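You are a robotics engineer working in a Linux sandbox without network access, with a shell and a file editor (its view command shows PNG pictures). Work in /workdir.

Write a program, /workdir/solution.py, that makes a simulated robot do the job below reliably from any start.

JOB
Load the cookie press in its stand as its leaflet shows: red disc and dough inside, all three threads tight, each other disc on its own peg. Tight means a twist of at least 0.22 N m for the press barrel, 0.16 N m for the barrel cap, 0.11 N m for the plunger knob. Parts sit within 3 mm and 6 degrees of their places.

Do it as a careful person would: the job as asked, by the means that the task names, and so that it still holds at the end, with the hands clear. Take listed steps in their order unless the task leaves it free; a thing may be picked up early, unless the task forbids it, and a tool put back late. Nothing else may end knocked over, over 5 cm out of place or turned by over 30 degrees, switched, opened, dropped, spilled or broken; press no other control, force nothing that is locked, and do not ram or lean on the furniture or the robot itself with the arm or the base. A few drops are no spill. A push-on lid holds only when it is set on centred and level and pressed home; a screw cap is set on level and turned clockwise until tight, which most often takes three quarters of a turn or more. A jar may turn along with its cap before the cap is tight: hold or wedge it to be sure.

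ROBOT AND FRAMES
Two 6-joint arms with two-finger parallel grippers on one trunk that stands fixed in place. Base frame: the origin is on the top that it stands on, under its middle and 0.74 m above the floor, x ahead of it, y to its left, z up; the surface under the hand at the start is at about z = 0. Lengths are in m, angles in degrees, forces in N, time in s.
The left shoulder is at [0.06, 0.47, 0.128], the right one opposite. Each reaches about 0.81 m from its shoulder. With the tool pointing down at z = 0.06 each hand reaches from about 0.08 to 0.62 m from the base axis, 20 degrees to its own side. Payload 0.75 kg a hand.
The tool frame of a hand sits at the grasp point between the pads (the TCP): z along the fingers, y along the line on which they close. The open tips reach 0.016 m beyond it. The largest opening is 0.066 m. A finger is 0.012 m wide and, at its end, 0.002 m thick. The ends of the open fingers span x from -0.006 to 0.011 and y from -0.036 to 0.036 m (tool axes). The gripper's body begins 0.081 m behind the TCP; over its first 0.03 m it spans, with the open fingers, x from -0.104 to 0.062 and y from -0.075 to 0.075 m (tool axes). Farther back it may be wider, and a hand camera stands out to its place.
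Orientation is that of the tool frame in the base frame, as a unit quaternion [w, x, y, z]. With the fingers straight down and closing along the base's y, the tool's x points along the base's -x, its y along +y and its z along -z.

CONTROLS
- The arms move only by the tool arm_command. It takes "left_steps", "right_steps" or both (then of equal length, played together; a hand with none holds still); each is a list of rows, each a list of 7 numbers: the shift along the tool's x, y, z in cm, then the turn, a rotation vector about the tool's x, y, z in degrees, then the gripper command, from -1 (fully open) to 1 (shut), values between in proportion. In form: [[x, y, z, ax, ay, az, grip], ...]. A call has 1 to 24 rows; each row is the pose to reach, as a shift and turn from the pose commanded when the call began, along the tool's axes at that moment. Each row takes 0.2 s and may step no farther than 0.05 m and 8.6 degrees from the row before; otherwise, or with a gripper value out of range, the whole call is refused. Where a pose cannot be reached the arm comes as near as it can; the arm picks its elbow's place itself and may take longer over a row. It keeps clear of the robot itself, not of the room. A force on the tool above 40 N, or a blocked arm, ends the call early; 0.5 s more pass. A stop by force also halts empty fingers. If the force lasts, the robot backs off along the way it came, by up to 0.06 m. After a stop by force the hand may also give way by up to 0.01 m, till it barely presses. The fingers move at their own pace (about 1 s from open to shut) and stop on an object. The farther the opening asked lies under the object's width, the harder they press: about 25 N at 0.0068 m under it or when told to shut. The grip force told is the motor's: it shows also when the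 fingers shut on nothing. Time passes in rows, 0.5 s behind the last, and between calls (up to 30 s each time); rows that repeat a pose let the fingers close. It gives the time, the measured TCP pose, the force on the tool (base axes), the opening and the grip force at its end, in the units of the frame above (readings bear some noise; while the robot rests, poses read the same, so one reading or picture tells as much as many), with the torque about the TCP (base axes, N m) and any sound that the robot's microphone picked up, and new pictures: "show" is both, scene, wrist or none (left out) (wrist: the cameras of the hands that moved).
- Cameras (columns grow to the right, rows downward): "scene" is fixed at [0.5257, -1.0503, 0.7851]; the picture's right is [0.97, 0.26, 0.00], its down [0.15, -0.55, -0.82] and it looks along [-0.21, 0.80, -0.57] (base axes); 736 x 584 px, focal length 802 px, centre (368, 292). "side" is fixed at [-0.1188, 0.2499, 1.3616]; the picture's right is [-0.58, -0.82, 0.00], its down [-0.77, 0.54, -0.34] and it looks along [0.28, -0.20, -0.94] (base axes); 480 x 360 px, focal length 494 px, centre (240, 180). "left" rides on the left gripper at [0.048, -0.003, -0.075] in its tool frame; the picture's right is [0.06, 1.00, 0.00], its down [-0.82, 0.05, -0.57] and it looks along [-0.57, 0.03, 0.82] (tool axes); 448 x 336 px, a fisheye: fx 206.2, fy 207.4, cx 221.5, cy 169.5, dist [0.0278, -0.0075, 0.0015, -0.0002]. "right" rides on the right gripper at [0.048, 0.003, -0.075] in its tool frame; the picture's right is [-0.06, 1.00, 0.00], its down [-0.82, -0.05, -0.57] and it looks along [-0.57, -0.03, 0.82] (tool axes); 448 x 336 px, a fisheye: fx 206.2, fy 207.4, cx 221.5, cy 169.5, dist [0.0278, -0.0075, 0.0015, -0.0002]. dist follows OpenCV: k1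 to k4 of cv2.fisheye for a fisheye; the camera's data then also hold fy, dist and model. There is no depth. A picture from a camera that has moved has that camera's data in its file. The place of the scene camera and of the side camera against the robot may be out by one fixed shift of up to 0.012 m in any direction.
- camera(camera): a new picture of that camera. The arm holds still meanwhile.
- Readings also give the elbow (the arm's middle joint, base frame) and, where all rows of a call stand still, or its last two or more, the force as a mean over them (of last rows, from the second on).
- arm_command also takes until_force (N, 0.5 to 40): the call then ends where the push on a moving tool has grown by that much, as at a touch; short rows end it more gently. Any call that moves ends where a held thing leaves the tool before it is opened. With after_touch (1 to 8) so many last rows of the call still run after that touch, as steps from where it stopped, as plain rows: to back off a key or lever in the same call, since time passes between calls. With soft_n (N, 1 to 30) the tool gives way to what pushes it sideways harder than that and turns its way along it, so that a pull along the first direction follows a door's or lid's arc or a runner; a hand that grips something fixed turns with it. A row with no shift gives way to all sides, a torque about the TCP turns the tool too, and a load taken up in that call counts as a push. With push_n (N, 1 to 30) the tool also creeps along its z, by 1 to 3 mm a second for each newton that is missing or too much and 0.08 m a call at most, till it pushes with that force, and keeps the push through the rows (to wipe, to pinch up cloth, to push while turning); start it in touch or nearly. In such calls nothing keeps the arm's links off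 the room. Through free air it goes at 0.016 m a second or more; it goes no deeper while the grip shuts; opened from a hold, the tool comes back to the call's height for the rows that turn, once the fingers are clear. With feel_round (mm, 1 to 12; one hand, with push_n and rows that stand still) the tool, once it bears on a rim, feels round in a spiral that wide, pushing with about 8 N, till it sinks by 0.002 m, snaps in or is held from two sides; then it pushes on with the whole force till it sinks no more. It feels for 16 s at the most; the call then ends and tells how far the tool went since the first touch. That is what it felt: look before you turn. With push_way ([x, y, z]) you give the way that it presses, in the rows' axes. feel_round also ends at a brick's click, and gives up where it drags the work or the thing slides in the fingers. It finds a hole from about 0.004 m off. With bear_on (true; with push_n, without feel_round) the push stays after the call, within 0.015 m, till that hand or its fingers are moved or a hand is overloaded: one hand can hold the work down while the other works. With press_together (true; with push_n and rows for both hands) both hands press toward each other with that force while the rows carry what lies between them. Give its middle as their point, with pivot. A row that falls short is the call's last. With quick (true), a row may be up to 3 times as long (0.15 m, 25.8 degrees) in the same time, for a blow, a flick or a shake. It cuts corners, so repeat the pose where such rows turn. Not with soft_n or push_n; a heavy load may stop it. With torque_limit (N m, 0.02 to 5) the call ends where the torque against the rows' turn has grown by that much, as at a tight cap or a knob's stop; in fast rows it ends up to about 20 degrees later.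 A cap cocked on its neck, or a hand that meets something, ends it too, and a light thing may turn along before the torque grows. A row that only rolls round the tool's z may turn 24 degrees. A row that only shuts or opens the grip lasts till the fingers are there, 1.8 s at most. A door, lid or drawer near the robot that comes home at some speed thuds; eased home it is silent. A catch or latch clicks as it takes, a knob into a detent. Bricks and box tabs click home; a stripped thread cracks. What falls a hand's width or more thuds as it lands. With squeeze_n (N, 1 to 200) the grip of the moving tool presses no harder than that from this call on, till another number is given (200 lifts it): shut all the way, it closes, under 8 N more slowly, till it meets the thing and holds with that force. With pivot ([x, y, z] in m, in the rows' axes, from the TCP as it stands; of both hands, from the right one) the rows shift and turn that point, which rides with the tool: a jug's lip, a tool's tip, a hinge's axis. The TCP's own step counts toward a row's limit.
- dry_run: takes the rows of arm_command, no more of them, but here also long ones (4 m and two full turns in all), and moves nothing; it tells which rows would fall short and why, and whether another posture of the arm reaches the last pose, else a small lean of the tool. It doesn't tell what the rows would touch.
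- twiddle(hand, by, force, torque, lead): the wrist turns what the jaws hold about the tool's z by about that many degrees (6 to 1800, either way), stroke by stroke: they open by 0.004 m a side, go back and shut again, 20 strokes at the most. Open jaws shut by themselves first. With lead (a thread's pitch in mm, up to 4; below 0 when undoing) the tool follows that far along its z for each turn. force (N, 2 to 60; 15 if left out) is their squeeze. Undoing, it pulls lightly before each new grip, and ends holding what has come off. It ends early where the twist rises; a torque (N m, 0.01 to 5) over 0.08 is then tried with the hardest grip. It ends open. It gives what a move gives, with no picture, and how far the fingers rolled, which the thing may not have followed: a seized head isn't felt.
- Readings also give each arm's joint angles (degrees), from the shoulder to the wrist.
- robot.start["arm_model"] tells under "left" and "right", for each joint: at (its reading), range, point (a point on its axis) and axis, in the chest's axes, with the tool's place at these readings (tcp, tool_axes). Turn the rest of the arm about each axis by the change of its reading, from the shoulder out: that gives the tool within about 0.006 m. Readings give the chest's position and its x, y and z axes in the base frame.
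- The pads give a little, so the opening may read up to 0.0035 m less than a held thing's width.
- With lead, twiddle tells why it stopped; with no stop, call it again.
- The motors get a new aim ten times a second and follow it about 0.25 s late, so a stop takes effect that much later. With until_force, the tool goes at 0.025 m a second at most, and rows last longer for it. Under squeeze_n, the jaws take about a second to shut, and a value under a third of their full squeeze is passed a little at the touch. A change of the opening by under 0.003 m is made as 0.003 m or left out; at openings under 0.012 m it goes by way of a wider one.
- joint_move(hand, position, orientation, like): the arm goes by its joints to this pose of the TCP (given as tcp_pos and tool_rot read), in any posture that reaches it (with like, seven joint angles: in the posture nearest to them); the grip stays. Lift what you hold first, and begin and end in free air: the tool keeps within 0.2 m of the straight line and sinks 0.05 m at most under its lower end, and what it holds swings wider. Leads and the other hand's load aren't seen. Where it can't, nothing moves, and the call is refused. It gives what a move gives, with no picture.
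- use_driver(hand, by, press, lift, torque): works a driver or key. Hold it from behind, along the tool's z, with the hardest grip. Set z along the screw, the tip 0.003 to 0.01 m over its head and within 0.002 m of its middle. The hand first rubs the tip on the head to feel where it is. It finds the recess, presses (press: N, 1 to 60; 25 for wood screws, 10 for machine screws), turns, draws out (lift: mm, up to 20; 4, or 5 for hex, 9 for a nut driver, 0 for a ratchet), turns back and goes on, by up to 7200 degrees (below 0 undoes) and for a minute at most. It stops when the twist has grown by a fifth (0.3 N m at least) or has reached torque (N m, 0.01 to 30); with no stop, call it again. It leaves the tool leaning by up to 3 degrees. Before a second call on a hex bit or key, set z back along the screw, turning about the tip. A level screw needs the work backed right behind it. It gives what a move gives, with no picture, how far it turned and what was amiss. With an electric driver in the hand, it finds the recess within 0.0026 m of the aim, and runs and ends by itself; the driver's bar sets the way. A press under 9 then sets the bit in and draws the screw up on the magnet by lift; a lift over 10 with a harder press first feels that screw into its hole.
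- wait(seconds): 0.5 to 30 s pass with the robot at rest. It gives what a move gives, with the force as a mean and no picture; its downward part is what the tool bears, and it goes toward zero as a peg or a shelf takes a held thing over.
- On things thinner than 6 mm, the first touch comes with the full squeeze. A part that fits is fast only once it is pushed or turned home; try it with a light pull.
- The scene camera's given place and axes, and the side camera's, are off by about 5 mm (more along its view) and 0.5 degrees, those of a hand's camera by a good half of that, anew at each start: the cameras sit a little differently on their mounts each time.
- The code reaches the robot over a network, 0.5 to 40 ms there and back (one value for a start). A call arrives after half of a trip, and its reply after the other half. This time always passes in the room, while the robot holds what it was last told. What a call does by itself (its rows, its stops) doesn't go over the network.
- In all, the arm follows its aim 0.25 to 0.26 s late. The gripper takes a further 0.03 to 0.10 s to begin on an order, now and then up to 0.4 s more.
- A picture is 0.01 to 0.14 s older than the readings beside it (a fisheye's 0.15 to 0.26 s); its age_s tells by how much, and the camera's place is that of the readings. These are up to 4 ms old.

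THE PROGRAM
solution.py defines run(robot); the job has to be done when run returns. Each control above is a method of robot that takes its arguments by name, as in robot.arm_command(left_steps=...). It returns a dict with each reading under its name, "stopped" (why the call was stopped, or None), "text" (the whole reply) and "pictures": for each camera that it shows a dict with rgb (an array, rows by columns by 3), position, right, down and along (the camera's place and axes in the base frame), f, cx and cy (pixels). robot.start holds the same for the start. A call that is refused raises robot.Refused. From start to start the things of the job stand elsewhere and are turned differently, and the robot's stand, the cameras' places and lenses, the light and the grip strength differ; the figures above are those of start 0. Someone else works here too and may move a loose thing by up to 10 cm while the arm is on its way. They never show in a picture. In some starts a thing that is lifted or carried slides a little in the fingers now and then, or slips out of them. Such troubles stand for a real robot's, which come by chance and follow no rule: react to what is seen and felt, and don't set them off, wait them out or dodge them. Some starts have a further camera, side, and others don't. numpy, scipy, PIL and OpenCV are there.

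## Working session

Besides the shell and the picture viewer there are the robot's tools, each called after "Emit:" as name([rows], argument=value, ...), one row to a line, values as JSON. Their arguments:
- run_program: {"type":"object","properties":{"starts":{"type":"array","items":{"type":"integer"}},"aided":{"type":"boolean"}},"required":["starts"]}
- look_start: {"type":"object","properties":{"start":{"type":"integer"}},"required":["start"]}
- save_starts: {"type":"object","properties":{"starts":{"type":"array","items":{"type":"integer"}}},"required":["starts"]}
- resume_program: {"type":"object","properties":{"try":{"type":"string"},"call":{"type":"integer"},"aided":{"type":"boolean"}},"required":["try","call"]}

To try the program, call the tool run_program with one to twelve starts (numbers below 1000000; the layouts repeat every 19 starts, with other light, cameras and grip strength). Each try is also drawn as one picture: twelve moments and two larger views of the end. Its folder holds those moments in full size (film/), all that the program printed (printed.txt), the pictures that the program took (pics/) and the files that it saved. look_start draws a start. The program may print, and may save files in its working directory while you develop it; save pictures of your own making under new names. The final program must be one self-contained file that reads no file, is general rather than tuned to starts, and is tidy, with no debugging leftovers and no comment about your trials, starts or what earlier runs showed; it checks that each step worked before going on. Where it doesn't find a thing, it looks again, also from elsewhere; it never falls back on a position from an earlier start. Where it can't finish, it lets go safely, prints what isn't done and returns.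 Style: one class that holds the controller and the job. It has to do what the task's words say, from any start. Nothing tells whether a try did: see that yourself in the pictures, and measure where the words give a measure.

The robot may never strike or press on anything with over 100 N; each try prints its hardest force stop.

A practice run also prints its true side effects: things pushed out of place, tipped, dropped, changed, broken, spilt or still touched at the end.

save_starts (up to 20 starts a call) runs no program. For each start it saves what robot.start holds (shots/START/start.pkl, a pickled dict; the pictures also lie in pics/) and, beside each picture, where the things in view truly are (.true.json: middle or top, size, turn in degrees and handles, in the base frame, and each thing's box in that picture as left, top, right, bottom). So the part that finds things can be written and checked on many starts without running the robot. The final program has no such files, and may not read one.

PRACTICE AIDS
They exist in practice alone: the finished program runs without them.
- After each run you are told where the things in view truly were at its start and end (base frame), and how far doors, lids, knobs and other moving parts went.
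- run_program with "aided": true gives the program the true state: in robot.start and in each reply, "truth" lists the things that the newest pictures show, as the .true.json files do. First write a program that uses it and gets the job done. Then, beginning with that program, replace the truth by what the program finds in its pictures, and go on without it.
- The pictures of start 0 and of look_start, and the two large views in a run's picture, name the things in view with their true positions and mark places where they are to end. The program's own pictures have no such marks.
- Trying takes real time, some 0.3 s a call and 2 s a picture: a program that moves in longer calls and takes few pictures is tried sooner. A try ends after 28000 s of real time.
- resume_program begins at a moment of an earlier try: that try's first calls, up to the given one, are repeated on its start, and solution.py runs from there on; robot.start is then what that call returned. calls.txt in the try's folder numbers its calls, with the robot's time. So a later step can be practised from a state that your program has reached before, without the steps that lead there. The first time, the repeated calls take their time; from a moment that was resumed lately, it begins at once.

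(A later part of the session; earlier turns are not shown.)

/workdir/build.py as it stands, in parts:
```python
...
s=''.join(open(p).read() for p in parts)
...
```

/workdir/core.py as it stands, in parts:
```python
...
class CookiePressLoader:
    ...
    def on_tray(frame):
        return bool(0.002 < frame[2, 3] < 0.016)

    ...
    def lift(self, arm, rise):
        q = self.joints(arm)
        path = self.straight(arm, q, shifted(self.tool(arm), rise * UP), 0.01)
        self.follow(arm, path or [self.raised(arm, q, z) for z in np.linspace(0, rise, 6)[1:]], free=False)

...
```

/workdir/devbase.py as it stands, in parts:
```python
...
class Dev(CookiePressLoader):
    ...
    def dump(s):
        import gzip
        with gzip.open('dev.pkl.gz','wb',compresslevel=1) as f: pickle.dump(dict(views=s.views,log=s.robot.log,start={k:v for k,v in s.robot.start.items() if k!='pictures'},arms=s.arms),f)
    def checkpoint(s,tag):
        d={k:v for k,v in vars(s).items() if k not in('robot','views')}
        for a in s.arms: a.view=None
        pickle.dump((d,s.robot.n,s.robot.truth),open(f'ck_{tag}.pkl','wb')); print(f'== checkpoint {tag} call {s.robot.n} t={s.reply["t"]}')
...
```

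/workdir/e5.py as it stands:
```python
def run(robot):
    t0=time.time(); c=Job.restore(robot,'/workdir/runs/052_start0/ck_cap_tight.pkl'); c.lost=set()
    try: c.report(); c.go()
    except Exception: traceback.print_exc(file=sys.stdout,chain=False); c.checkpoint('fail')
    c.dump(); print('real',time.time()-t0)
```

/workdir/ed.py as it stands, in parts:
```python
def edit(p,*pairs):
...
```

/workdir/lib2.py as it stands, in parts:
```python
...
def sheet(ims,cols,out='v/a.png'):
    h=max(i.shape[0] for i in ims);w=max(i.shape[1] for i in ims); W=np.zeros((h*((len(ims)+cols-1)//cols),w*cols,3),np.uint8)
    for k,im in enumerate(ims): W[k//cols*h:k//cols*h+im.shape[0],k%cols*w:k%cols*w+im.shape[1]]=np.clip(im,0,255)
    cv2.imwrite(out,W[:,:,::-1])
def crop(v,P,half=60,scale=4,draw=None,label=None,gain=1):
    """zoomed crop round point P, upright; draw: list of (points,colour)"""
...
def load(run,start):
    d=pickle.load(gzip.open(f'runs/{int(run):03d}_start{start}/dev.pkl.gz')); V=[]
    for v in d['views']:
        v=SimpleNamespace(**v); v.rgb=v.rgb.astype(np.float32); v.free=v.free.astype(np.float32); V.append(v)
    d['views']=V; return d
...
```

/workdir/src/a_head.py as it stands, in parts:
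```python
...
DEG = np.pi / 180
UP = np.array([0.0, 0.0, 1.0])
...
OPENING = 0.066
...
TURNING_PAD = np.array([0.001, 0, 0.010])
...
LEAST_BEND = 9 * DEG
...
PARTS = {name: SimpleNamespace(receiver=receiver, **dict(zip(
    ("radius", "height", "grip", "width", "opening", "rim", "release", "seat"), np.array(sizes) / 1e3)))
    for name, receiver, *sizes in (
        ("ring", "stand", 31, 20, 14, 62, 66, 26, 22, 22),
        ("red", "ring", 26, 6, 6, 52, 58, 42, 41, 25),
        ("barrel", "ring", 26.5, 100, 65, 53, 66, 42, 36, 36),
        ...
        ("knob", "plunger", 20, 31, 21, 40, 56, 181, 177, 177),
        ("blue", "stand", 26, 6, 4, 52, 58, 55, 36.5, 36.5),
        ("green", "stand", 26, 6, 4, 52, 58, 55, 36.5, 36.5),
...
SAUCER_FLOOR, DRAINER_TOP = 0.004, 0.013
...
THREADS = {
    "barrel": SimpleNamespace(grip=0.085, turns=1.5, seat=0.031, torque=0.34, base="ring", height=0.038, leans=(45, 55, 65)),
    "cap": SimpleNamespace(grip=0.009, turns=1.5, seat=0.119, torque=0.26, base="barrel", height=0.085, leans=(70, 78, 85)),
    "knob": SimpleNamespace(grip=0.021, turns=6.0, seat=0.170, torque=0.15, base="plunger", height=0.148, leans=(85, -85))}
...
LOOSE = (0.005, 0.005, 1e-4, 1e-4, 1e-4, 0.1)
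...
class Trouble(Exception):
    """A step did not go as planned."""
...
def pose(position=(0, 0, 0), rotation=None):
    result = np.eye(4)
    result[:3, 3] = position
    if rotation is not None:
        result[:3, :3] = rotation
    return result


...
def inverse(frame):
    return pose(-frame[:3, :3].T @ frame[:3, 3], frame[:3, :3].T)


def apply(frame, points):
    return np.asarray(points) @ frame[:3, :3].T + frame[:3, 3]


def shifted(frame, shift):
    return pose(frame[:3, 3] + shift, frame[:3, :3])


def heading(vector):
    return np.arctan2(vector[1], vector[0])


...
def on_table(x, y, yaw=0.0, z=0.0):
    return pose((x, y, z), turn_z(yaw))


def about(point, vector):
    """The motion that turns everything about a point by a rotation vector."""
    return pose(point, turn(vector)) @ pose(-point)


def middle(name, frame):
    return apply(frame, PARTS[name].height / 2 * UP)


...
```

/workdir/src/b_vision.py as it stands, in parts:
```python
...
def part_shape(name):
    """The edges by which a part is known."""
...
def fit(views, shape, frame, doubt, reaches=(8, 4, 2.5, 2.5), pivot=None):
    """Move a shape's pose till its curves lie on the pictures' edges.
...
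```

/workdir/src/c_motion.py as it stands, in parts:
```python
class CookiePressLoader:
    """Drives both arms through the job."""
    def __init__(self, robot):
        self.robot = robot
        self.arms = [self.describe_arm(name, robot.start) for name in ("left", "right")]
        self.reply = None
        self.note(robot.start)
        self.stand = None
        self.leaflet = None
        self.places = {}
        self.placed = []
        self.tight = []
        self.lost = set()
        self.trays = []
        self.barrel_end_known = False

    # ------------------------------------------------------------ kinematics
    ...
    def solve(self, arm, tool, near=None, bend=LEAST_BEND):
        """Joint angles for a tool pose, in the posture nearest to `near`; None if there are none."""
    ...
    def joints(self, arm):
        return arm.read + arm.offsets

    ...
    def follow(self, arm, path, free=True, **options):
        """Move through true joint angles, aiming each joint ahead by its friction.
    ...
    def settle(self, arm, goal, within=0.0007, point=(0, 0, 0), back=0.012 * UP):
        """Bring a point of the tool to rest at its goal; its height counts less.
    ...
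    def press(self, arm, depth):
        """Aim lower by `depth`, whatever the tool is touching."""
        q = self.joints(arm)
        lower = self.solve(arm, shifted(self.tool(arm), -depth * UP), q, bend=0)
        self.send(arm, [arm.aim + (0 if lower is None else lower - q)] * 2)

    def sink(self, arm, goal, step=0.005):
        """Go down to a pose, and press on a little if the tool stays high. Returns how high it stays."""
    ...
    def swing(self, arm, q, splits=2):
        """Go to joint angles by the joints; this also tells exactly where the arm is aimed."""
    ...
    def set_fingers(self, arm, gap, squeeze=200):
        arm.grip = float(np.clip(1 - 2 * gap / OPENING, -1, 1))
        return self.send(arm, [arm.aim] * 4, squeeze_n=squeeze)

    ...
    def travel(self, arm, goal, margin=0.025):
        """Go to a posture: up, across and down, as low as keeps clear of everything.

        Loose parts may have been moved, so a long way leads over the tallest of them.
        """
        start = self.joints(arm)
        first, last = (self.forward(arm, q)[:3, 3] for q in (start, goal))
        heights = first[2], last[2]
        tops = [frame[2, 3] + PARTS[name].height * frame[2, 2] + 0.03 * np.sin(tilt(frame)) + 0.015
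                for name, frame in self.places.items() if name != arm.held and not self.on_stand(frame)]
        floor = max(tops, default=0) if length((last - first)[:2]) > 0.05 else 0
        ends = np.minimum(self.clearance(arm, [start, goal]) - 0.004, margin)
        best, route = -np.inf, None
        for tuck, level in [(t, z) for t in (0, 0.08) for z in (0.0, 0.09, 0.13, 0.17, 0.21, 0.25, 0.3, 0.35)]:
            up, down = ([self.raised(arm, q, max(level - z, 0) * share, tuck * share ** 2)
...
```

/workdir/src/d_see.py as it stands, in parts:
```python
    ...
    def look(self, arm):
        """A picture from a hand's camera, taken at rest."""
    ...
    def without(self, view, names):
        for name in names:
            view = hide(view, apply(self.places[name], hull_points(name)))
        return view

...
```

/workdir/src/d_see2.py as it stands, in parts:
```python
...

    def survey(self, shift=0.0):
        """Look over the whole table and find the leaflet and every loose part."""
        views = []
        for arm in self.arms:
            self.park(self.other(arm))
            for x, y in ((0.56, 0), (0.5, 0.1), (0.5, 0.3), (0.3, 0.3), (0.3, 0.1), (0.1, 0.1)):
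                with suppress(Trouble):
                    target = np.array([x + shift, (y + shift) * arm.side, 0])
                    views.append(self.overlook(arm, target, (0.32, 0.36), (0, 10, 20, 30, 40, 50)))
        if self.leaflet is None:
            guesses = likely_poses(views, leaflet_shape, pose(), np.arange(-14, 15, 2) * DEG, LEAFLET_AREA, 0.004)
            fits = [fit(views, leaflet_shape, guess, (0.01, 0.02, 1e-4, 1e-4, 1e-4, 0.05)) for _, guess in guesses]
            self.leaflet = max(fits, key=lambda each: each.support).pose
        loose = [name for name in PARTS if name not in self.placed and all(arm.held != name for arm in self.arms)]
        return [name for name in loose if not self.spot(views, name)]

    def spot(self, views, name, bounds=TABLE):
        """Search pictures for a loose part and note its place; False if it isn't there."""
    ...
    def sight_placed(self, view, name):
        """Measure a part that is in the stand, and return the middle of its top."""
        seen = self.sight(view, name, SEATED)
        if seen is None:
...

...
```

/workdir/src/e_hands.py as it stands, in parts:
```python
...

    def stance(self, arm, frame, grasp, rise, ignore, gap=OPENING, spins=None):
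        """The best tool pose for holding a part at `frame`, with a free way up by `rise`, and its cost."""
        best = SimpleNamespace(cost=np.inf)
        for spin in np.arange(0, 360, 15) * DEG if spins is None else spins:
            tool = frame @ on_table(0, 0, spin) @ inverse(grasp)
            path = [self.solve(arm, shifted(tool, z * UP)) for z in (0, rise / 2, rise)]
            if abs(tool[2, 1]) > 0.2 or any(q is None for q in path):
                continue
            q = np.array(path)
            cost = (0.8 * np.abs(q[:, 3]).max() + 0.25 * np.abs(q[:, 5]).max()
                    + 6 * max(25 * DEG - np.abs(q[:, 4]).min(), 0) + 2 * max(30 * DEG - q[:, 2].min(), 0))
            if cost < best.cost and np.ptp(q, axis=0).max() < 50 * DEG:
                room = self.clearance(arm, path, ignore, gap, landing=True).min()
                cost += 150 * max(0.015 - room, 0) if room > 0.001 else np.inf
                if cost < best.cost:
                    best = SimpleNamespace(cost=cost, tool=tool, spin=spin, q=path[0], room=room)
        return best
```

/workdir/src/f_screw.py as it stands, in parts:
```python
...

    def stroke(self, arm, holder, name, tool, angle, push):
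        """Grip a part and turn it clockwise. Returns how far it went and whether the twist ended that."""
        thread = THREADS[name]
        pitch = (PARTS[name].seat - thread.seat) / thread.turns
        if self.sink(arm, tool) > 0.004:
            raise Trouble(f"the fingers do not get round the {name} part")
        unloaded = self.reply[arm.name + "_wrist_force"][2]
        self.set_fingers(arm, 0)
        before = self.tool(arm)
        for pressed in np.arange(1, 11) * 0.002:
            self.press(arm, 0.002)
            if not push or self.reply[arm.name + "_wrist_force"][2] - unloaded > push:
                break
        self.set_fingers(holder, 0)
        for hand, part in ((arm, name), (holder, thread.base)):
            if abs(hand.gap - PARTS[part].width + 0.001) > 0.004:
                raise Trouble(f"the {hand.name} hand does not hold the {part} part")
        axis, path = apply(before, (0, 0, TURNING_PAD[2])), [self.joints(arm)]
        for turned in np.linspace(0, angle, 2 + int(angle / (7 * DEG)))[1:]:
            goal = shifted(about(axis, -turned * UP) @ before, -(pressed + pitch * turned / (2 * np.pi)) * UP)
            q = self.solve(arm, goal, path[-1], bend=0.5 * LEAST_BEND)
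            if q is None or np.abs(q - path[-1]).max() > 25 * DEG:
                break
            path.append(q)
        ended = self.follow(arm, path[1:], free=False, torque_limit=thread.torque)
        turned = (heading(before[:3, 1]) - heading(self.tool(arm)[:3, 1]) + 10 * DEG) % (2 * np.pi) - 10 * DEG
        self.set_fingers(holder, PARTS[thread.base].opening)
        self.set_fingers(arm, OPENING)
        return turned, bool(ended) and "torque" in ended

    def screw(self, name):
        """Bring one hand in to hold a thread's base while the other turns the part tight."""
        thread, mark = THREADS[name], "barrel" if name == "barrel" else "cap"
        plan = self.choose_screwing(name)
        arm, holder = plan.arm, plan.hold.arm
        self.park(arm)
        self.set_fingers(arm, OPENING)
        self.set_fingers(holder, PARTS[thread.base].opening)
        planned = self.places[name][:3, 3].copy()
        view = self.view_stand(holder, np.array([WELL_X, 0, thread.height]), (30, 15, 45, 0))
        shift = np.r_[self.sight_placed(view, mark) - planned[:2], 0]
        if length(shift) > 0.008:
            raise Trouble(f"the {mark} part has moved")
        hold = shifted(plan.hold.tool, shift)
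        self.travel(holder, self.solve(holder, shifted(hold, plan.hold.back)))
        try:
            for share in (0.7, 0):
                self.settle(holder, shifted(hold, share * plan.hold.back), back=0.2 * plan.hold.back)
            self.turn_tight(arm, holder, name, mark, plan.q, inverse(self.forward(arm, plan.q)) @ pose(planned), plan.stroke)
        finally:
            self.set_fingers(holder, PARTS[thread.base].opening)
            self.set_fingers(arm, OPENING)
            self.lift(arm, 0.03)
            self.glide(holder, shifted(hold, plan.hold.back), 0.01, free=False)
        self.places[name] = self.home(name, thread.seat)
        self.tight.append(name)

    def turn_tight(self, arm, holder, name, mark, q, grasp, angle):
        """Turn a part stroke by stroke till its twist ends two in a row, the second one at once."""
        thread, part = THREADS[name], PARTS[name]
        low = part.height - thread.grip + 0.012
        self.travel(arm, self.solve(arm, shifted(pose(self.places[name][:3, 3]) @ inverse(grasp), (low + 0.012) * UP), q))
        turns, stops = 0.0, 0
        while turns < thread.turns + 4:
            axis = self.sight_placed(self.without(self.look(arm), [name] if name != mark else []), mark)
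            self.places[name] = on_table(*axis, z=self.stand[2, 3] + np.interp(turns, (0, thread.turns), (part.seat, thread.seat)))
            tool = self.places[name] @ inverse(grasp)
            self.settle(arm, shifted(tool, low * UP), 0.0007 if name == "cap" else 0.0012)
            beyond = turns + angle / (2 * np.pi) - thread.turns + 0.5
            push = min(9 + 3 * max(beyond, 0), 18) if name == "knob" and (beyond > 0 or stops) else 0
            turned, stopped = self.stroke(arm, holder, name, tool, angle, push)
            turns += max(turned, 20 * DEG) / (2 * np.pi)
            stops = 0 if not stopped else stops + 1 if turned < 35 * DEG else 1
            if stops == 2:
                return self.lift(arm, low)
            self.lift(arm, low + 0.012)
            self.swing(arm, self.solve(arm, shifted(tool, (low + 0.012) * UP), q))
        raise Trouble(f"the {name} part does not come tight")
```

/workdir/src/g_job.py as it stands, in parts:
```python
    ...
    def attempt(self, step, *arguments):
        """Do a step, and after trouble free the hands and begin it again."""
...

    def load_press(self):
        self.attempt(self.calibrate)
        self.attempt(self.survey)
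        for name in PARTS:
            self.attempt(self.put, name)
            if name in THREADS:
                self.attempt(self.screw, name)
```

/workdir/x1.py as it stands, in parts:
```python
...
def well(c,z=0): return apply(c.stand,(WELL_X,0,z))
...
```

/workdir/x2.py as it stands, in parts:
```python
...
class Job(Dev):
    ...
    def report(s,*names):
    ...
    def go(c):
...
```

View /workdir/v/a.png

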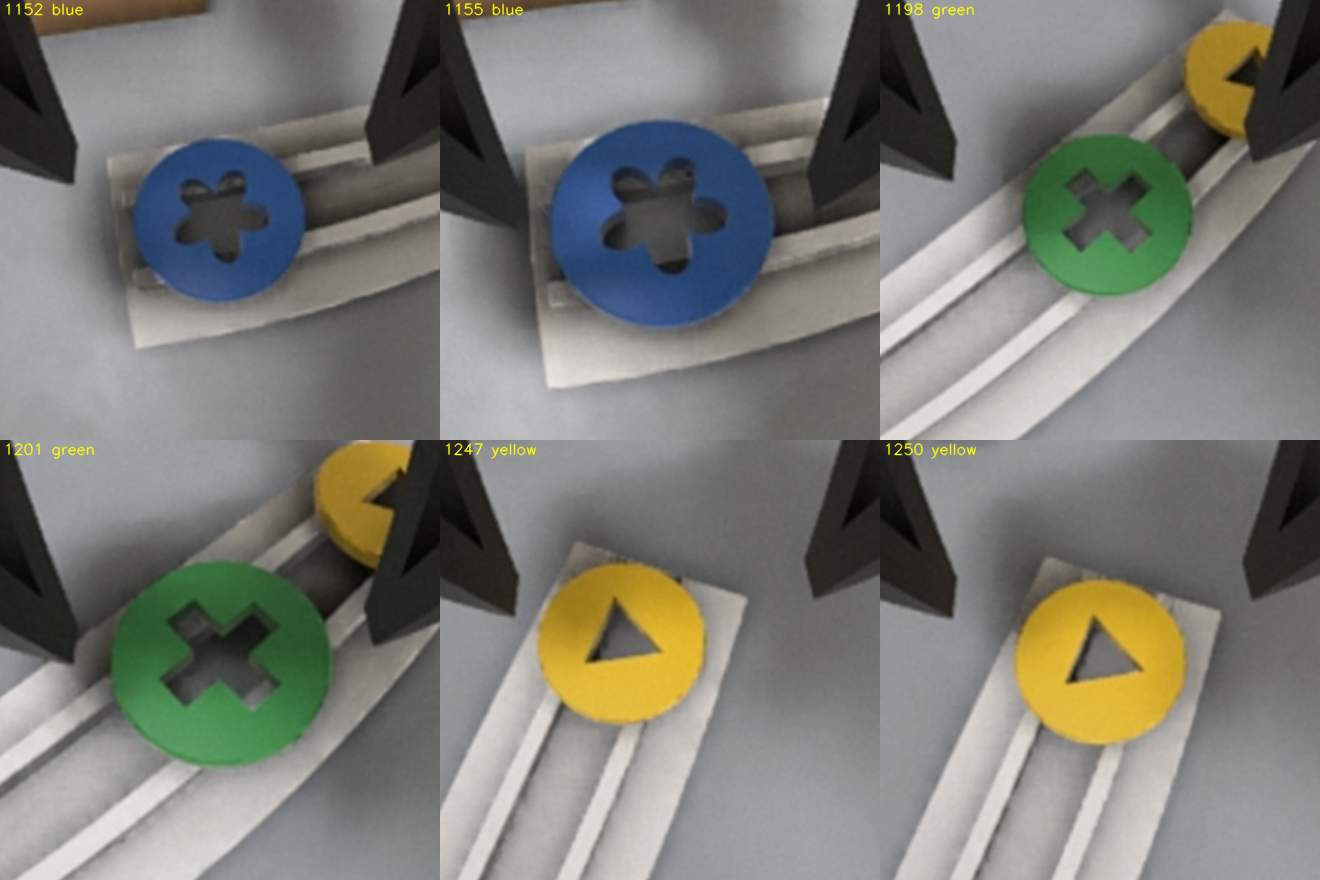

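```bash
cd /workdir && python3 - <<'E'
from ed import edit
edit('src/a_head.py',
 ('26, 6, 4, 52, 58, 55, 36.5, 36.5)','26, 6, 5, 52, 58, 55, 38, 38)'))
edit('src/c_motion.py',
 ('        self.tight = []\n','        self.tight = []\n        self.turns = dict.fromkeys(THREADS, 0.0)\n'),
 ('        self.trays = []\n','        self.trays = []\n        self.rails = np.zeros(2)\n'),
 ('''        start = self.joints(arm)
        first, last =''','''        if goal is None:
            raise Trouble(f"the {arm.name} arm's goal is out of its reach")
        start = self.joints(arm)
        first, last ='''))
edit('src/d_see2.py',
 ('''        return [name for name in loose if not self.spot(views, name)]
''','''        missing = [name for name in loose if not self.spot(views, name)]
        discs = [frame[:2, 3] for name, frame in self.places.items() if name != "dough" and self.on_tray(frame)]
        if len(discs) > 1:
            self.rails = np.linalg.svd(discs - np.mean(discs, axis=0))[2][0]
        return missing
'''))
edit('src/e_hands.py',
 ('''def stance(self, arm, frame, grasp, rise, ignore, gap=OPENING, spins=None):
        """The best tool pose for holding a part at `frame`, with a free way up by `rise`, and its cost."""
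''','''def stance(self, arm, frame, grasp, rise, ignore, gap=OPENING):
        """The best tool pose for holding a part at `frame`, with a free way up by `rise`, and its cost.

        On the drainer, fingers that close along its rails would land on them.
        """
        rails = self.rails * (abs(frame[2, 3] - DRAINER_TOP) < 0.003)
'''),
 ('np.arange(0, 360, 15) * DEG if spins is None else spins:','np.arange(0, 360, 15) * DEG:'),
 ('0.25 * np.abs(q[:, 5]).max()\n','0.25 * np.abs(q[:, 5]).max() + 6 * max(abs(rails @ tool[:2, 1]) - 0.55, 0)\n'))
edit('src/f_screw.py',
 (('    def stroke(','    def screw('),'''    def stroke(self, arm, holder, name, tool, angle, torque, bearing_down):
        """Grip a part and turn it clockwise. Returns how far it went and whether the twist ended that."""
        thread = THREADS[name]
        pitch = (PARTS[name].seat - thread.seat) / thread.turns
        if self.sink(arm, tool) > 0.004:
            raise Trouble(f"the fingers do not get round the {name} part")
        self.set_fingers(arm, 0)
        before = self.tool(arm)
        self.press(arm, 0.002)
        self.set_fingers(holder, 0)
        for hand, part in ((arm, name), (holder, thread.base)):
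            if abs(hand.gap - PARTS[part].width + 0.001) > 0.004:
                raise Trouble(f"the {hand.name} hand does not hold the {part} part")
        axis, path = apply(before, (0, 0, TURNING_PAD[2])), [self.joints(arm)]
        for turned in np.linspace(0, angle, 2 + int(angle / (7 * DEG)))[1:]:
            depth = 0.002 + pitch * turned / (2 * np.pi) + bearing_down * np.interp(turned / DEG, (0, 25, 110), (0, 0.01, 0.023))
            q = self.solve(arm, shifted(about(axis, -turned * UP) @ before, -depth * UP), path[-1], bend=0.5 * LEAST_BEND)
            if q is None or np.abs(q - path[-1]).max() > 25 * DEG:
                break
            path.append(q)
        ended = self.follow(arm, path[1:], free=False, torque_limit=torque)
        turned = (heading(before[:3, 1]) - heading(self.tool(arm)[:3, 1]) + 10 * DEG) % (2 * np.pi) - 10 * DEG
        self.set_fingers(holder, PARTS[thread.base].opening)
        self.set_fingers(arm, OPENING)
        return turned, bool(ended) and "torque" in ended

'''),
 (('    def turn_tight(',None),'''    def turn_tight(self, arm, holder, name, mark, q, grasp, angle):
        """Turn a part stroke by stroke till its twist has ended two of them.

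        The plunger's thin rod slips in the holding hand before the knob is tight, so the knob's
        last strokes are short and bear down: then the dough holds the plunger's head as well.
        """
        thread, part = THREADS[name], PARTS[name]
        low = part.height - thread.grip + 0.012
        self.travel(arm, self.solve(arm, shifted(pose(self.places[name][:3, 3]) @ inverse(grasp), (low + 0.012) * UP), q))
        most, stops = max(self.turns[name], thread.turns) + 3, 0
        while self.turns[name] < most:
            left = thread.turns - self.turns[name]
            axis = self.sight_placed(self.without(self.look(arm), [name] if name != mark else []), mark)
            self.places[name] = on_table(*axis, z=self.stand[2, 3] + np.interp(left, (0, thread.turns), (thread.seat, part.seat)))
            tool = self.places[name] @ inverse(grasp)
            self.settle(arm, shifted(tool, low * UP), 0.0007 if name == "cap" else 0.0012)
            bearing_down = name == "knob" and left < 0.1
            turned, stopped = self.stroke(arm, holder, name, tool, min(angle, 120 * DEG) if bearing_down else angle,
                                          thread.torque * (0.87 if name == "knob" and left < -2 else 1), bearing_down)
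            self.turns[name] += max(turned, 20 * DEG) / (2 * np.pi)
            stops = stops + stopped if bearing_down else stopped * (stops * (turned < 35 * DEG) + 1)
            if stops == 2:
                return self.lift(arm, low)
            self.lift(arm, shifted(tool, (low + 0.012) * UP)[2, 3] - self.tool(arm)[2, 3])
            self.swing(arm, self.solve(arm, shifted(tool, (low + 0.012) * UP), q))
        raise Trouble(f"the {name} part does not come tight")
'''))
edit('src/g_job.py',
 (('    def load_press(',None),'''    def load_press(self):
        self.attempt(self.calibrate)
        self.attempt(self.survey)
        for name in PARTS:
            self.attempt(self.put, name)
            if name in THREADS:
                self.attempt(self.screw, name)

    def work(self):
        """Do the job; whatever comes of it, end with empty hands that are out of the way."""
        try:
            self.load_press()
        except (Trouble, self.robot.Refused) as trouble:
            print(f"Giving up: {trouble}.")
        for step, *arguments in ((self.recover,), *((self.park, arm) for arm in self.arms)):
            with suppress(Trouble, self.robot.Refused):
                step(*arguments)
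        undone = [f"place the {name} part" for name in PARTS if name not in self.placed]
        undone += [f"tighten the {name} part" for name in THREADS if name not in self.tight]
        print(f"Not done: {', '.join(undone)}." if undone else "The cookie press is loaded.")
'''))
open('/workdir/src/z_run.py','w').write('''

def run(robot):
    CookiePressLoader(robot).work()
''')
edit('x2.py',
 (('    def stroke(','    def survey('),'''    def stroke(s,arm,holder,name,tool,angle,torque,push):
        r=super().stroke(arm,holder,name,tool,angle,torque,push); x=s.robot.log[-3][3]; print(f'   [{s.robot.n}] stroke',round(r[0]/DEG),r[1],'push',push,'Fz',x[arm.name+'_wrist_force'][2],'Mz',x[arm.name+'_wrist_torque'][2],'gf',x[arm.name+'_gripper_force'],x[holder.name+'_gripper_force'],end=''); s.report(name,THREADS[name].base); return r
'''),
 (('    def go(',None),'''    def load_press(c):
        if not c.arms[1].calibrated: c.attempt(c.calibrate); c.checkpoint('cal')
        if not c.places: c.attempt(c.survey); c.checkpoint('survey')
        for n in PARTS:
            if n not in c.placed: c.attempt(c.put,n)
            if n in THREADS and n not in c.tight: c.attempt(c.screw,n)
def drive(c):
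    t0=time.time(); out=sys.stdout; sys.stdout=open('log.txt','w',buffering=1)
    try: c.work(); c.report()
    except Exception: traceback.print_exc(file=sys.stdout,chain=False); c.checkpoint('fail')
    sys.stdout.close(); sys.stdout=out; c.dump(); L=open('log.txt').read().split('\\n')
    print('\\n'.join([l[:150] for l in L if l.startswith(('Trying','Giving','Not done','The cookie','REFUSED'))][:12]+[l[:400] for l in L[-2:-1]]))
    print('real',round(time.time()-t0),'calls',c.robot.n,'t',c.reply['t'])
'''))
open('/workdir/e5.py','w').write('''def run(robot):
    drive(Job(robot))
''')
E
python3 build.py x2.py e5.py && python3 -c "import solution" && cat t22.py | head -40
```

```text
from lib2 import *
from t6 import truth
import time
def make(i):
    T=truth(i); st=pickle.load(open(f'shots/{i}/start.pkl','rb'))
    c=CookiePressLoader(SimpleNamespace(start=st))
    t=T['press stand']; c.stand=on_table(*t['centre'][:2],t['yaw']*DEG)
    t=T.get('press leaflet',dict(centre=[.634,.02,0],yaw=-90)); c.leaflet=on_table(t['centre'][0],t['centre'][1],(t['yaw']+90)*DEG)@on_table(-0.0965,0)
    for n in PARTS:
        t=T.get(NAMES[n])
        if t is None: print('no',n); t=dict(centre=[.25,-.27,.016],yaw=0,tilt=0)
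        R=turn_z(t['yaw']*DEG)@turn_y(t['tilt']*DEG) if t['tilt']>45 else turn_z(t['yaw']*DEG)
        c.places[n]=pose(np.array(t['centre'])-R[:,2]*PARTS[n].height/2,R)
    return c
if __name__=='__main__':
  for i in map(int,sys.argv[1:]) if sys.argv[1:] else range(19):
    c=make(i); out=[]; t0=time.time()
    for n in PARTS:
        ps=[c.choose_grasp(n,c.places[n])]
        if n=='barrel':
            c.barrel_end_known=True; ps=[c.choose_grasp(n,F) for F in (c.places[n],c.places[n]@END_FOR_END)]
        for p in ps: out.append(f'{n[:4]} '+('XXX' if np.isinf(p.cost) else f'{p.arm.name[0]}{np.arctan2(-p.grasp[0,2],-p.grasp[2,2])/DEG:.0f}:{p.cost:.1f}'))
        c.places[n]=c.home(n,PARTS[n].seat); c.placed.append(n)
        if n in THREADS:
            try: p=c.choose_screwing(n); out.append(f'[{p.arm.name[0]}{180-tilt(c.forward(p.arm,p.q))/DEG:.0f} {p.stroke/DEG:.0f} h{180-tilt(p.hold.tool)/DEG:.0f} {p.cost:.1f}]')
            except Trouble as e: out.append('[XXX]')
            c.places[n]=c.home(n,THREADS[n].seat)
    print(i,' '.join(out),f'{time.time()-t0:.0f}s',flush=True)
```

```bash
cd /workdir && ls -lt --time-style=+%H:%M runs | head -24 | awk '{print $6,$7}' | while read a b; do echo $a $b $(wc -l < runs/$b/calls.txt) $(grep -h '^real' runs/$b/printed.txt | cut -c1-14); done; df -h . | tail -1; du -sh runs
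```

```text
21:31 053_start0 1282 real 1672.0266
20:53 052_start0 764 real 511.70412
20:38 051_start0 640 real 30.782300
20:21 050_start0 711 real 764.15541
20:07 049_start0 231 real 56.601708
19:55 048_start0 289 real 288.39846
19:46 047_start0 370 real 529.73797
18:47 046_start0 759
18:41 045_start0 536
18:37 044_start0 586
18:26 043_start0 733
18:17 042_start2 112
18:16 042_start3 112
18:16 042_start5 109
18:16 042_start4 112
18:16 042_start6 109
18:16 042_start1 109
18:07 041_start0 935
18:01 040_start0 927
17:53 039_start0 1074
17:43 038_start0 390
17:30 037_start0 1096
17:20 036_start0 1068
/dev/vda        252G  2.7G   79G   4% /
1.2G	runsbash: runs//calls.txt: No such file or directory
grep: runs//printed.txt: No such file or directory
```

Emit:
run_program(starts=[7,8,9,11], aided=true)

```text
start 7: the program ran to its end; ended at 1553 s after 1420 calls; force stops 0; side effects: none; picture: runs/054_start7/film.png
truly, at the start (base frame, m): press stand middle [0.373, 0.019, 0.028], turned -170.0 degrees; nose ring middle [0.271, 0.182, 0.01], turned -169.0 degrees; blue disc middle [0.236, -0.232, 0.016], turned -84.0 degrees; red disc middle [0.31, -0.224, 0.016], turned -84.0 degrees; green disc middle [0.384, -0.216, 0.016], turned -84.0 degrees; yellow disc middle [0.457, -0.207, 0.016], turned -84.0 degrees; chilled dough log middle [0.249, 0.329, 0.034], turned -88.0 degrees; press plunger middle [0.485, 0.273, 0.045], turned -108.0 degrees; press barrel middle [0.137, -0.009, 0.026], turned -109.0 degrees; barrel cap middle [0.457, 0.16, 0.009], turned 68.0 degrees; plunger knob middle [0.4, -0.107, 0.016], turned -96.0 degrees; ribbed drainer middle [0.347, -0.22, 0.007], turned -84.0 degrees; press leaflet middle [0.618, 0.013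, 0.133], turned -89.0 degrees; white saucer middle [0.249, 0.329, 0.007], turned -88.0 degrees; sugar bee middle [0.305, -0.53, 0.038], turned 0.0 degrees; cake pillar middle [0.357, -0.53, 0.05], turned -90.0 degrees
truly, at the end (base frame, m): press stand middle [0.374, 0.02, 0.028], turned -170.0 degrees; nose ring middle [0.44, 0.033, 0.032], turned -168.0 degrees; blue disc middle [0.237, -0.232, 0.016], turned -84.0 degrees; red disc middle [0.44, 0.033, 0.028], turned -89.0 degrees; green disc middle [0.384, -0.215, 0.016], turned -84.0 degrees; yellow disc middle [0.457, -0.207, 0.016], turned -84.0 degrees; chilled dough log middle [0.441, 0.033, 0.061], turned -74.0 degrees; press plunger middle [0.441, 0.032, 0.136], turned -130.0 degrees; press barrel middle [0.44, 0.033, 0.081], turned -57.0 degrees; barrel cap middle [0.457, 0.16, 0.009], turned 68.0 degrees; plunger knob middle [0.4, -0.107, 0.016], turned -96.0 degrees; sugar bee middle [0.253, -0.53, 0.038], turned 0.0 degrees; sugar bee middle [0.305, -0.53, 0.038], turned 0.0 degrees; cake pillar middle [0.357, -0.53, 0.05], turned -90.0 degrees; sugar bee middle [0.253, -0.585, 0.038], turned 0.0 degrees; sugar bee middle [0.305, -0.585, 0.038], turned 0.0 degrees
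Trying again: the plunger part does not sit in its place.
Trying again: the plunger part is not to be seen.
Trying again: the plunger part is not to be seen.
Trying again: the plunger part is not to be seen.
Trying again: the plunger part is not to be seen.
Trying again: the plunger part is not to be seen.
Trying again: the plunger part is not to be seen.
Giving up: the plunger part is not to be seen.
Not done: place the plunger part, place the cap part, place the knob part, place the blue part, place the green part, place the yellow part, tighten t
  TRUTH ring [ 0.7 -1.3] z22 t0 y-168 | red [ 0.7 -1.3] z25 t0 y-89 | barrel [ 0.7 -1.3] z31 t0 y-57 | dough [-0.2 -1.2] z31 t0 y-74
real 1660 calls 1420 t 1552.7

start 8: the program ran to its end; ended at 816 s after 696 calls; force stops 0; side effects: none; picture: runs/054_start8/film.png
truly, at the start (base frame, m): press stand middle [0.392, -0.106, 0.028], turned 175.0 degrees; nose ring middle [0.457, 0.223, 0.01], turned -145.0 degrees; blue disc middle [0.205, -0.253, 0.016], turned -87.0 degrees; red disc middle [0.279, -0.249, 0.016], turned -87.0 degrees; green disc middle [0.353, -0.245, 0.016], turned -87.0 degrees; yellow disc middle [0.427, -0.24, 0.016], turned -87.0 degrees; chilled dough log middle [0.282, 0.306, 0.034], turned -88.0 degrees; press plunger middle [0.341, 0.054, 0.045], turned -178.0 degrees; press barrel middle [0.207, 0.002, 0.026], turned 57.0 degrees; barrel cap middle [0.355, 0.133, 0.009], turned -100.0 degrees; plunger knob middle [0.132, 0.119, 0.016], turned -107.0 degrees; ribbed drainer middle [0.316, -0.247, 0.007], turned -87.0 degrees; white saucer middle [0.282, 0.306, 0.007], turned -88.0 degrees; press leaflet middle [0.634, 0.02, 0.133], turned -90.0 degrees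; cake pillar middle [0.357, -0.53, 0.05], turned -90.0 degrees; sugar bee middle [0.305, -0.53, 0.038], turned 0.0 degrees
truly, at the end (base frame, m): press stand middle [0.392, -0.106, 0.028], turned 175.0 degrees; nose ring middle [0.444, 0.207, 0.01], turned -177.0 degrees; blue disc middle [0.205, -0.253, 0.016], turned -87.0 degrees; red disc middle [0.279, -0.249, 0.016], turned -87.0 degrees; green disc middle [0.353, -0.245, 0.016], turned -87.0 degrees; yellow disc middle [0.427, -0.24, 0.016], turned -87.0 degrees; chilled dough log middle [0.282, 0.306, 0.034], turned -88.0 degrees; press plunger middle [0.341, 0.054, 0.045], turned -178.0 degrees; press barrel middle [0.207, 0.002, 0.026], turned 57.0 degrees; barrel cap middle [0.355, 0.133, 0.009], turned -100.0 degrees; plunger knob middle [0.132, 0.119, 0.016], turned -107.0 degrees; sugar bee middle [0.305, -0.53, 0.038], turned 0.0 degrees; sugar bee middle [0.253, -0.53, 0.038], turned 0.0 degrees; cake pillar middle [0.357, -0.53, 0.05], turned -90.0 degrees; sugar bee middle [0.305, -0.585, 0.038], turned 0.0 degrees; sugar bee middle [0.253, -0.585, 0.038], turned 0.0 degrees
Trying again: the ring part could not be picked up.
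Trying again: the ring part could not be picked up.
Trying again: the ring part could not be picked up.
Trying again: the ring part could not be picked up.
Trying again: the ring part could not be picked up.
Trying again: the ring part could not be picked up.
Trying again: the ring part could not be picked up.
Giving up: the ring part could not be picked up.
Not done: place the ring part, place the red part, place the barrel part, place the dough part, place the plunger part, place the cap part, place the 
  TRUTH 
real 715 calls 696 t 815.8

start 9: the program ran to its end; ended at 2302 s after 1828 calls; force stops 0; side effects: none; picture: runs/054_start9/film.png
truly, at the start (base frame, m): press stand middle [0.308, -0.083, 0.028], turned -95.0 degrees; nose ring middle [0.163, -0.12, 0.01], turned -177.0 degrees; blue disc middle [0.246, -0.367, 0.016], turned -79.0 degrees; red disc middle [0.319, -0.353, 0.016], turned -79.0 degrees; green disc middle [0.391, -0.338, 0.016], turned -79.0 degrees; yellow disc middle [0.464, -0.324, 0.016], turned -79.0 degrees; chilled dough log middle [0.394, 0.237, 0.034], turned -84.0 degrees; press plunger middle [0.496, 0.046, 0.045], turned -8.0 degrees; press barrel middle [0.126, 0.003, 0.026], turned 122.0 degrees; barrel cap middle [0.53, 0.239, 0.009], turned -85.0 degrees; plunger knob middle [0.44, -0.025, 0.016], turned -101.0 degrees; white saucer middle [0.394, 0.237, 0.007], turned -84.0 degrees; ribbed drainer middle [0.355, -0.345, 0.007], turned -79.0 degrees; press leaflet middle [0.634, -0.03, 0.133], turned -90.0 degrees; sugar bee middle [0.305, -0.58, 0.038], turned 0.0 degrees; sugar bee middle [0.253, -0.58, 0.038], turned 0.0 degrees
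truly, at the end (base frame, m): press stand middle [0.306, -0.088, 0.028], turned -94.0 degrees; nose ring middle [0.31, -0.02, 0.032], turned 155.0 degrees; blue disc middle [0.336, -0.102, 0.041], turned -143.0 degrees; red disc middle [0.311, -0.019, 0.028], turned -50.0 degrees; green disc middle [0.273, -0.099, 0.041], turned 112.0 degrees; yellow disc middle [0.3, -0.166, 0.041], turned -38.0 degrees; chilled dough log middle [0.308, -0.021, 0.061], turned -111.0 degrees; press plunger middle [0.309, -0.019, 0.136], turned -71.0 degrees; press barrel middle [0.31, -0.02, 0.081], turned -57.0 degrees; barrel cap middle [0.31, -0.02, 0.128], turned 58.0 degrees; plunger knob middle [0.309, -0.019, 0.185], turned -174.0 degrees; sugar bee middle [0.305, -0.58, 0.038], turned 0.0 degrees; sugar bee middle [0.253, -0.58, 0.038], turned 0.0 degrees; cake pillar middle [0.357, -0.58, 0.05], turned -90.0 degrees; ribbed drainer middle [0.355, -0.345, 0.007], turned -79.0 degrees; sugar bee middle [0.305, -0.635, 0.038], turned 0.0 degrees
Trying again: the ring part could not be picked up.
REFUSED joint_move it found no way there; nothing moved {'position': [0.305, -0.01, 0.227], 'like': [63.523, 4.851, 0.0, 115.355, 5.116, -17.419, -1.8
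Trying again: the barrel's thread did not catch, so its other end goes down.
REFUSED joint_move it found no way there; nothing moved {'position': [0.299, 0.138, 0.185], 'like': [56.406, 0.335, 0.0, 99.392, -4.762, 65.167, -164.
REFUSED joint_move it found no way there; nothing moved {'position': [0.313, 0.032, 0.167], 'like': [60.064, 4.884, 0.0, 108.36, -0.447, 19.996, -83.2
REFUSED joint_move it found no way there; nothing moved {'position': [0.313, 0.032, 0.167], 'like': [60.064, 4.884, 0.0, 108.36, -0.447, 19.996, -83.2
REFUSED joint_move it found no way there; nothing moved {'position': [0.303, -0.011, 0.227], 'like': [63.926, 4.941, 0.0, 115.08, 6.625, -17.143, -2.9
Trying again: the stand is not to be seen.
Trying again: the stand is not to be seen.
Trying again: the stand is not to be seen.
Trying again: the stand is not to be seen.
Trying again: the stand is not to be seen.
  TRUTH ring [-0.1 -0.8] z22 t0 y155 | red [-1.2  0.2] z25 t0 y-50 | barrel [-0.1 -0.8] z31 t0 y-57 | dough [ 1.  -2.7] z31 t0 y-111 | plunger [-1.  -1.8] z91 t0 y-71 | cap [-0.1 -0.8] z119 t0 y58 | knob [-1.  -1.8] z169 t0 y-174 | blue [-0.1 -1.1] z38 t0 y-143 | green [ 1.3 -0.2] z38 t0 y112 | yellow [ 2.2 -0.5] z38 t0 y-38
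real 2706 calls 1823 t 2302.2

start 11: the program ran to its end; ended at 670 s after 672 calls; force stops 0; side effects: none; picture: runs/054_start11/film.png
truly, at the start (base frame, m): press stand middle [0.291, -0.025, 0.028], turned -90.0 degrees; nose ring middle [0.11, 0.094, 0.01], turned 129.0 degrees; blue disc middle [0.331, -0.27, 0.016], turned -86.0 degrees; red disc middle [0.405, -0.265, 0.016], turned -86.0 degrees; green disc middle [0.479, -0.259, 0.016], turned -86.0 degrees; yellow disc middle [0.553, -0.254, 0.016], turned -86.0 degrees; chilled dough log middle [0.177, 0.259, 0.034], turned -91.0 degrees; press plunger middle [0.417, 0.217, 0.045], turned -175.0 degrees; press barrel middle [0.58, 0.308, 0.026], turned -4.0 degrees; barrel cap middle [0.446, 0.101, 0.009], turned -70.0 degrees; plunger knob middle [0.443, -0.114, 0.016], turned 74.0 degrees; cake pillar middle [0.357, -0.64, 0.05], turned -90.0 degrees; sugar bee middle [0.305, -0.64, 0.038], turned 0.0 degrees; sugar bee middle [0.253, -0.64, 0.038], turned 0.0 degrees; cake pillar middle [0.357, -0.585, 0.05], turned -90.0 degrees; sugar bee middle [0.305, -0.585, 0.038], turned 0.0 degrees
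truly, at the end (base frame, m): press stand middle [0.291, -0.025, 0.028], turned -90.0 degrees; nose ring middle [0.11, 0.094, 0.01], turned 129.0 degrees; blue disc middle [0.331, -0.27, 0.016], turned -86.0 degrees; red disc middle [0.405, -0.265, 0.016], turned -86.0 degrees; green disc middle [0.479, -0.259, 0.016], turned -86.0 degrees; yellow disc middle [0.553, -0.254, 0.016], turned -86.0 degrees; chilled dough log middle [0.177, 0.259, 0.034], turned -91.0 degrees; press plunger middle [0.417, 0.217, 0.045], turned -175.0 degrees; press barrel middle [0.58, 0.308, 0.026], turned -4.0 degrees; barrel cap middle [0.446, 0.101, 0.009], turned -70.0 degrees; plunger knob middle [0.443, -0.114, 0.016], turned 74.0 degrees; sugar bee middle [0.253, -0.53, 0.038], turned 0.0 degrees; sugar bee middle [0.305, -0.53, 0.038], turned 0.0 degrees; cake pillar middle [0.357, -0.53, 0.05], turned -90.0 degrees; sugar bee middle [0.253, -0.585, 0.038], turned 0.0 degrees; sugar bee middle [0.305, -0.585, 0.038], turned 0.0 degrees
Trying again: the ring part could not be picked up.
Trying again: the ring part could not be picked up.
Trying again: the ring part could not be picked up.
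Trying again: the ring part could not be picked up.
Trying again: the ring part could not be picked up.
Trying again: the ring part could not be picked up.
Trying again: the ring part could not be picked up.
Giving up: the ring part could not be picked up.
Not done: place the ring part, place the red part, place the barrel part, place the dough part, place the plunger part, place the cap part, place the 
  TRUTH 
real 616 calls 672 t 670.2
```

```bash
cd /workdir; for s in 8 11; do echo "--- $s"; head -22 runs/054_start$s/log.txt | cut -c1-190; done; echo --- 9; head -24 runs/054_start9/log.txt | cut -c1-190
```

```text
--- 8
== checkpoint cal call 74 t=79.3
 survey missing [] ring:6 red:5 barrel:4 dough:9 plunger:5 cap:4 knob:4 blue:5 green:5 yellow:5
== checkpoint survey call 114 t=113.9
 plan ring 3.62 left lean 45
   [125] sight ring 0.61/120 0.61/120 err [-4.3 -0.1 -0.1] tilt 0.0
   [128] sight ring 0.40/120 0.40/120 err None tilt None
 plan ring 3.62 left lean 45
   [138] sight ring 0.67/120 0.66/120 err [-4.6  0.7 -0. ] tilt 0.0
   [141] sight ring 0.43/120 0.43/120 err None tilt None
 plan ring 3.62 left lean 45
   [151] sight ring 0.61/120 0.62/120 err [-4.8  0.2 -0. ] tilt 0.0
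   [154] sight ring 0.43/120 0.43/120 err None tilt None
 plan ring 3.62 left lean 45
   [164] sight ring 0.64/120 0.63/120 err [-4.9 -0.1 -0. ] tilt 0.0
   [167] sight ring 0.38/120 0.42/120 err None tilt None
 plan ring 3.61 left lean 45
   [177] sight ring 0.63/120 0.62/120 err [-4.7  0.  -0. ] tilt 0.0
   [180] sight ring 0.43/120 0.42/120 err None tilt None
Trying again: the ring part could not be picked up.
 plan ring 3.61 left lean 45
   [192] sight ring 0.65/120 0.62/120 err [-4.9  0.3 -0.1] tilt 0.0
   [195] sight ring 0.37/120 0.37/120 err None tilt None
--- 11
== checkpoint cal call 76 t=79.2
 survey missing [] ring:2 red:4 barrel:3 dough:3 plunger:3 cap:2 knob:2 blue:3 green:3 yellow:4
== checkpoint survey call 116 t=112.8
 plan ring 0.04 left lean 0
   [127] sight ring 0.57/120 0.57/120 err [ 0.4  4.  -0.1] tilt 0.0
   [130] sight ring 0.49/120 0.49/120 err None tilt None
 plan ring 0.04 left lean 0
   [140] sight ring 0.63/120 0.63/120 err [ 0.4  3.9 -0.1] tilt 0.0
   [143] sight ring 0.48/120 0.49/120 err None tilt None
 plan ring 0.04 left lean 0
   [153] sight ring 0.54/120 0.54/120 err None tilt None
 plan ring 0.04 left lean 0
   [164] sight ring 0.55/120 0.56/120 err [ 0.3  3.7 -0.1] tilt 0.0
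   [167] sight ring 0.47/120 0.45/120 err None tilt None
 plan ring 0.04 left lean 0
   [177] sight ring 0.55/120 0.55/120 err [ 0.2  4.1 -0.1] tilt 0.0
   [180] sight ring 0.50/120 0.50/120 err None tilt None
Trying again: the ring part could not be picked up.
 plan ring 0.04 left lean 0
   [192] sight ring 0.63/120 0.63/120 err [ 0.4  4.1 -0.1] tilt 0.0
   [195] sight ring 0.49/120 0.49/120 err None tilt None
 plan ring 0.04 left lean 0
--- 9
== checkpoint cal call 72 t=75.5
 survey missing ['plunger'] ring:4 red:7 barrel:4 dough:3 cap:4 knob:6 blue:5 green:4 yellow:4
== checkpoint survey call 112 t=110.1
 plan ring 0.03 right lean 0
   [120] sight ring 0.63/120 0.63/120 err [ 3.7  0.4 -0. ] tilt 0.0
   [123] sight ring 0.54/120 0.54/120 err None tilt None
 plan ring 0.03 right lean 0
   [133] sight ring 0.63/120 0.63/120 err [ 3.9  0.1 -0. ] tilt 0.0
   [137] sight ring 0.52/120 0.53/120 err None tilt None
 plan ring 0.03 right lean 0
   [147] sight ring 0.66/120 0.66/120 err [ 3.8  0.3 -0. ] tilt 0.0
   [151] sight ring 0.49/120 0.49/120 err None tilt None
 plan ring 0.03 right lean 0
   [164] sight ring 0.57/120 0.57/120 err [ 3.6  0.2 -0. ] tilt 0.0
   [168] sight ring 0.52/120 0.52/120 err None tilt None
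 plan ring 0.03 right lean 0
   [178] sight ring 0.67/120 0.67/120 err [ 3.6  0.3 -0. ] tilt 0.0
   [181] sight ring 0.54/120 0.54/120 err None tilt None
 survey missing ['plunger'] ring:4 red:7 barrel:3 dough:4 cap:4 knob:6 blue:5 green:4 yellow:4
Trying again: the ring part could not be picked up.
 plan ring 0.03 right lean 0
   [234] sight ring 0.61/120 0.61/120 err [ 3.7  0.2 -0. ] tilt 0.0
   [238] sight ring 0.53/120 0.54/120 err None tilt None
 plan ring 0.03 right lean 0
```

```bash
cd /workdir && cat t23.py; cat > t34.py <<'E'
from lib2 import *
ims=[]
for s,ns in ((8,(125,128)),(11,(127,130)),(9,(120,123))):
    d=load(54,s)
    for v in d['views']:
        if v.n in ns:
            F=v.places['ring']; r=fit([v],part_shape('ring'),F,LOOSE,(5,2.5,2.5))
            pts=np.vstack([apply(r.pose,c.points[::3]) for c in part_shape('ring')(UP)])
            ims.append(crop(v,middle('ring',F),62,3.5,[(pts,(255,0,0))],label=f'{s} {v.n} {r.share:.2f}'))
sheet(ims,3)
E
python3 t34.py
```

```text
from lib2 import *
def show(run,start,ns,half=75,scale=3,cols=3):
    d=load(run,start); ims=[]
    for v in d['views']:
        if v.n in ns:
            n=v.held if getattr(v,'tag',None)=='held' else getattr(v,'tag',None)
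            if n not in PARTS: ims.append(cv2.resize(np.rot90(v.rgb,2),None,fx=1,fy=1)); continue
            F=v.seen if v.seen is not None else v.places[n]
            C=part_shape(n)(apply(inverse(F),v.pose[:3,3])); w=SimpleNamespace(**vars(v)); w.rgb=v.rgb*(.75+.25*v.free[...,None])
            ims.append(crop(w,middle(n,F),half*(1.6 if v.tag=='held' else 1),scale/(1.6 if v.tag=='held' else 1),draw=[(apply(F,c.points),(0,255,0)) for c in C if len(c.points)],label=f'{v.n} {n}',gain=1.2))
    sheet(ims,cols)
if __name__=='__main__': show(sys.argv[1],sys.argv[2],list(map(int,sys.argv[3:])))
```

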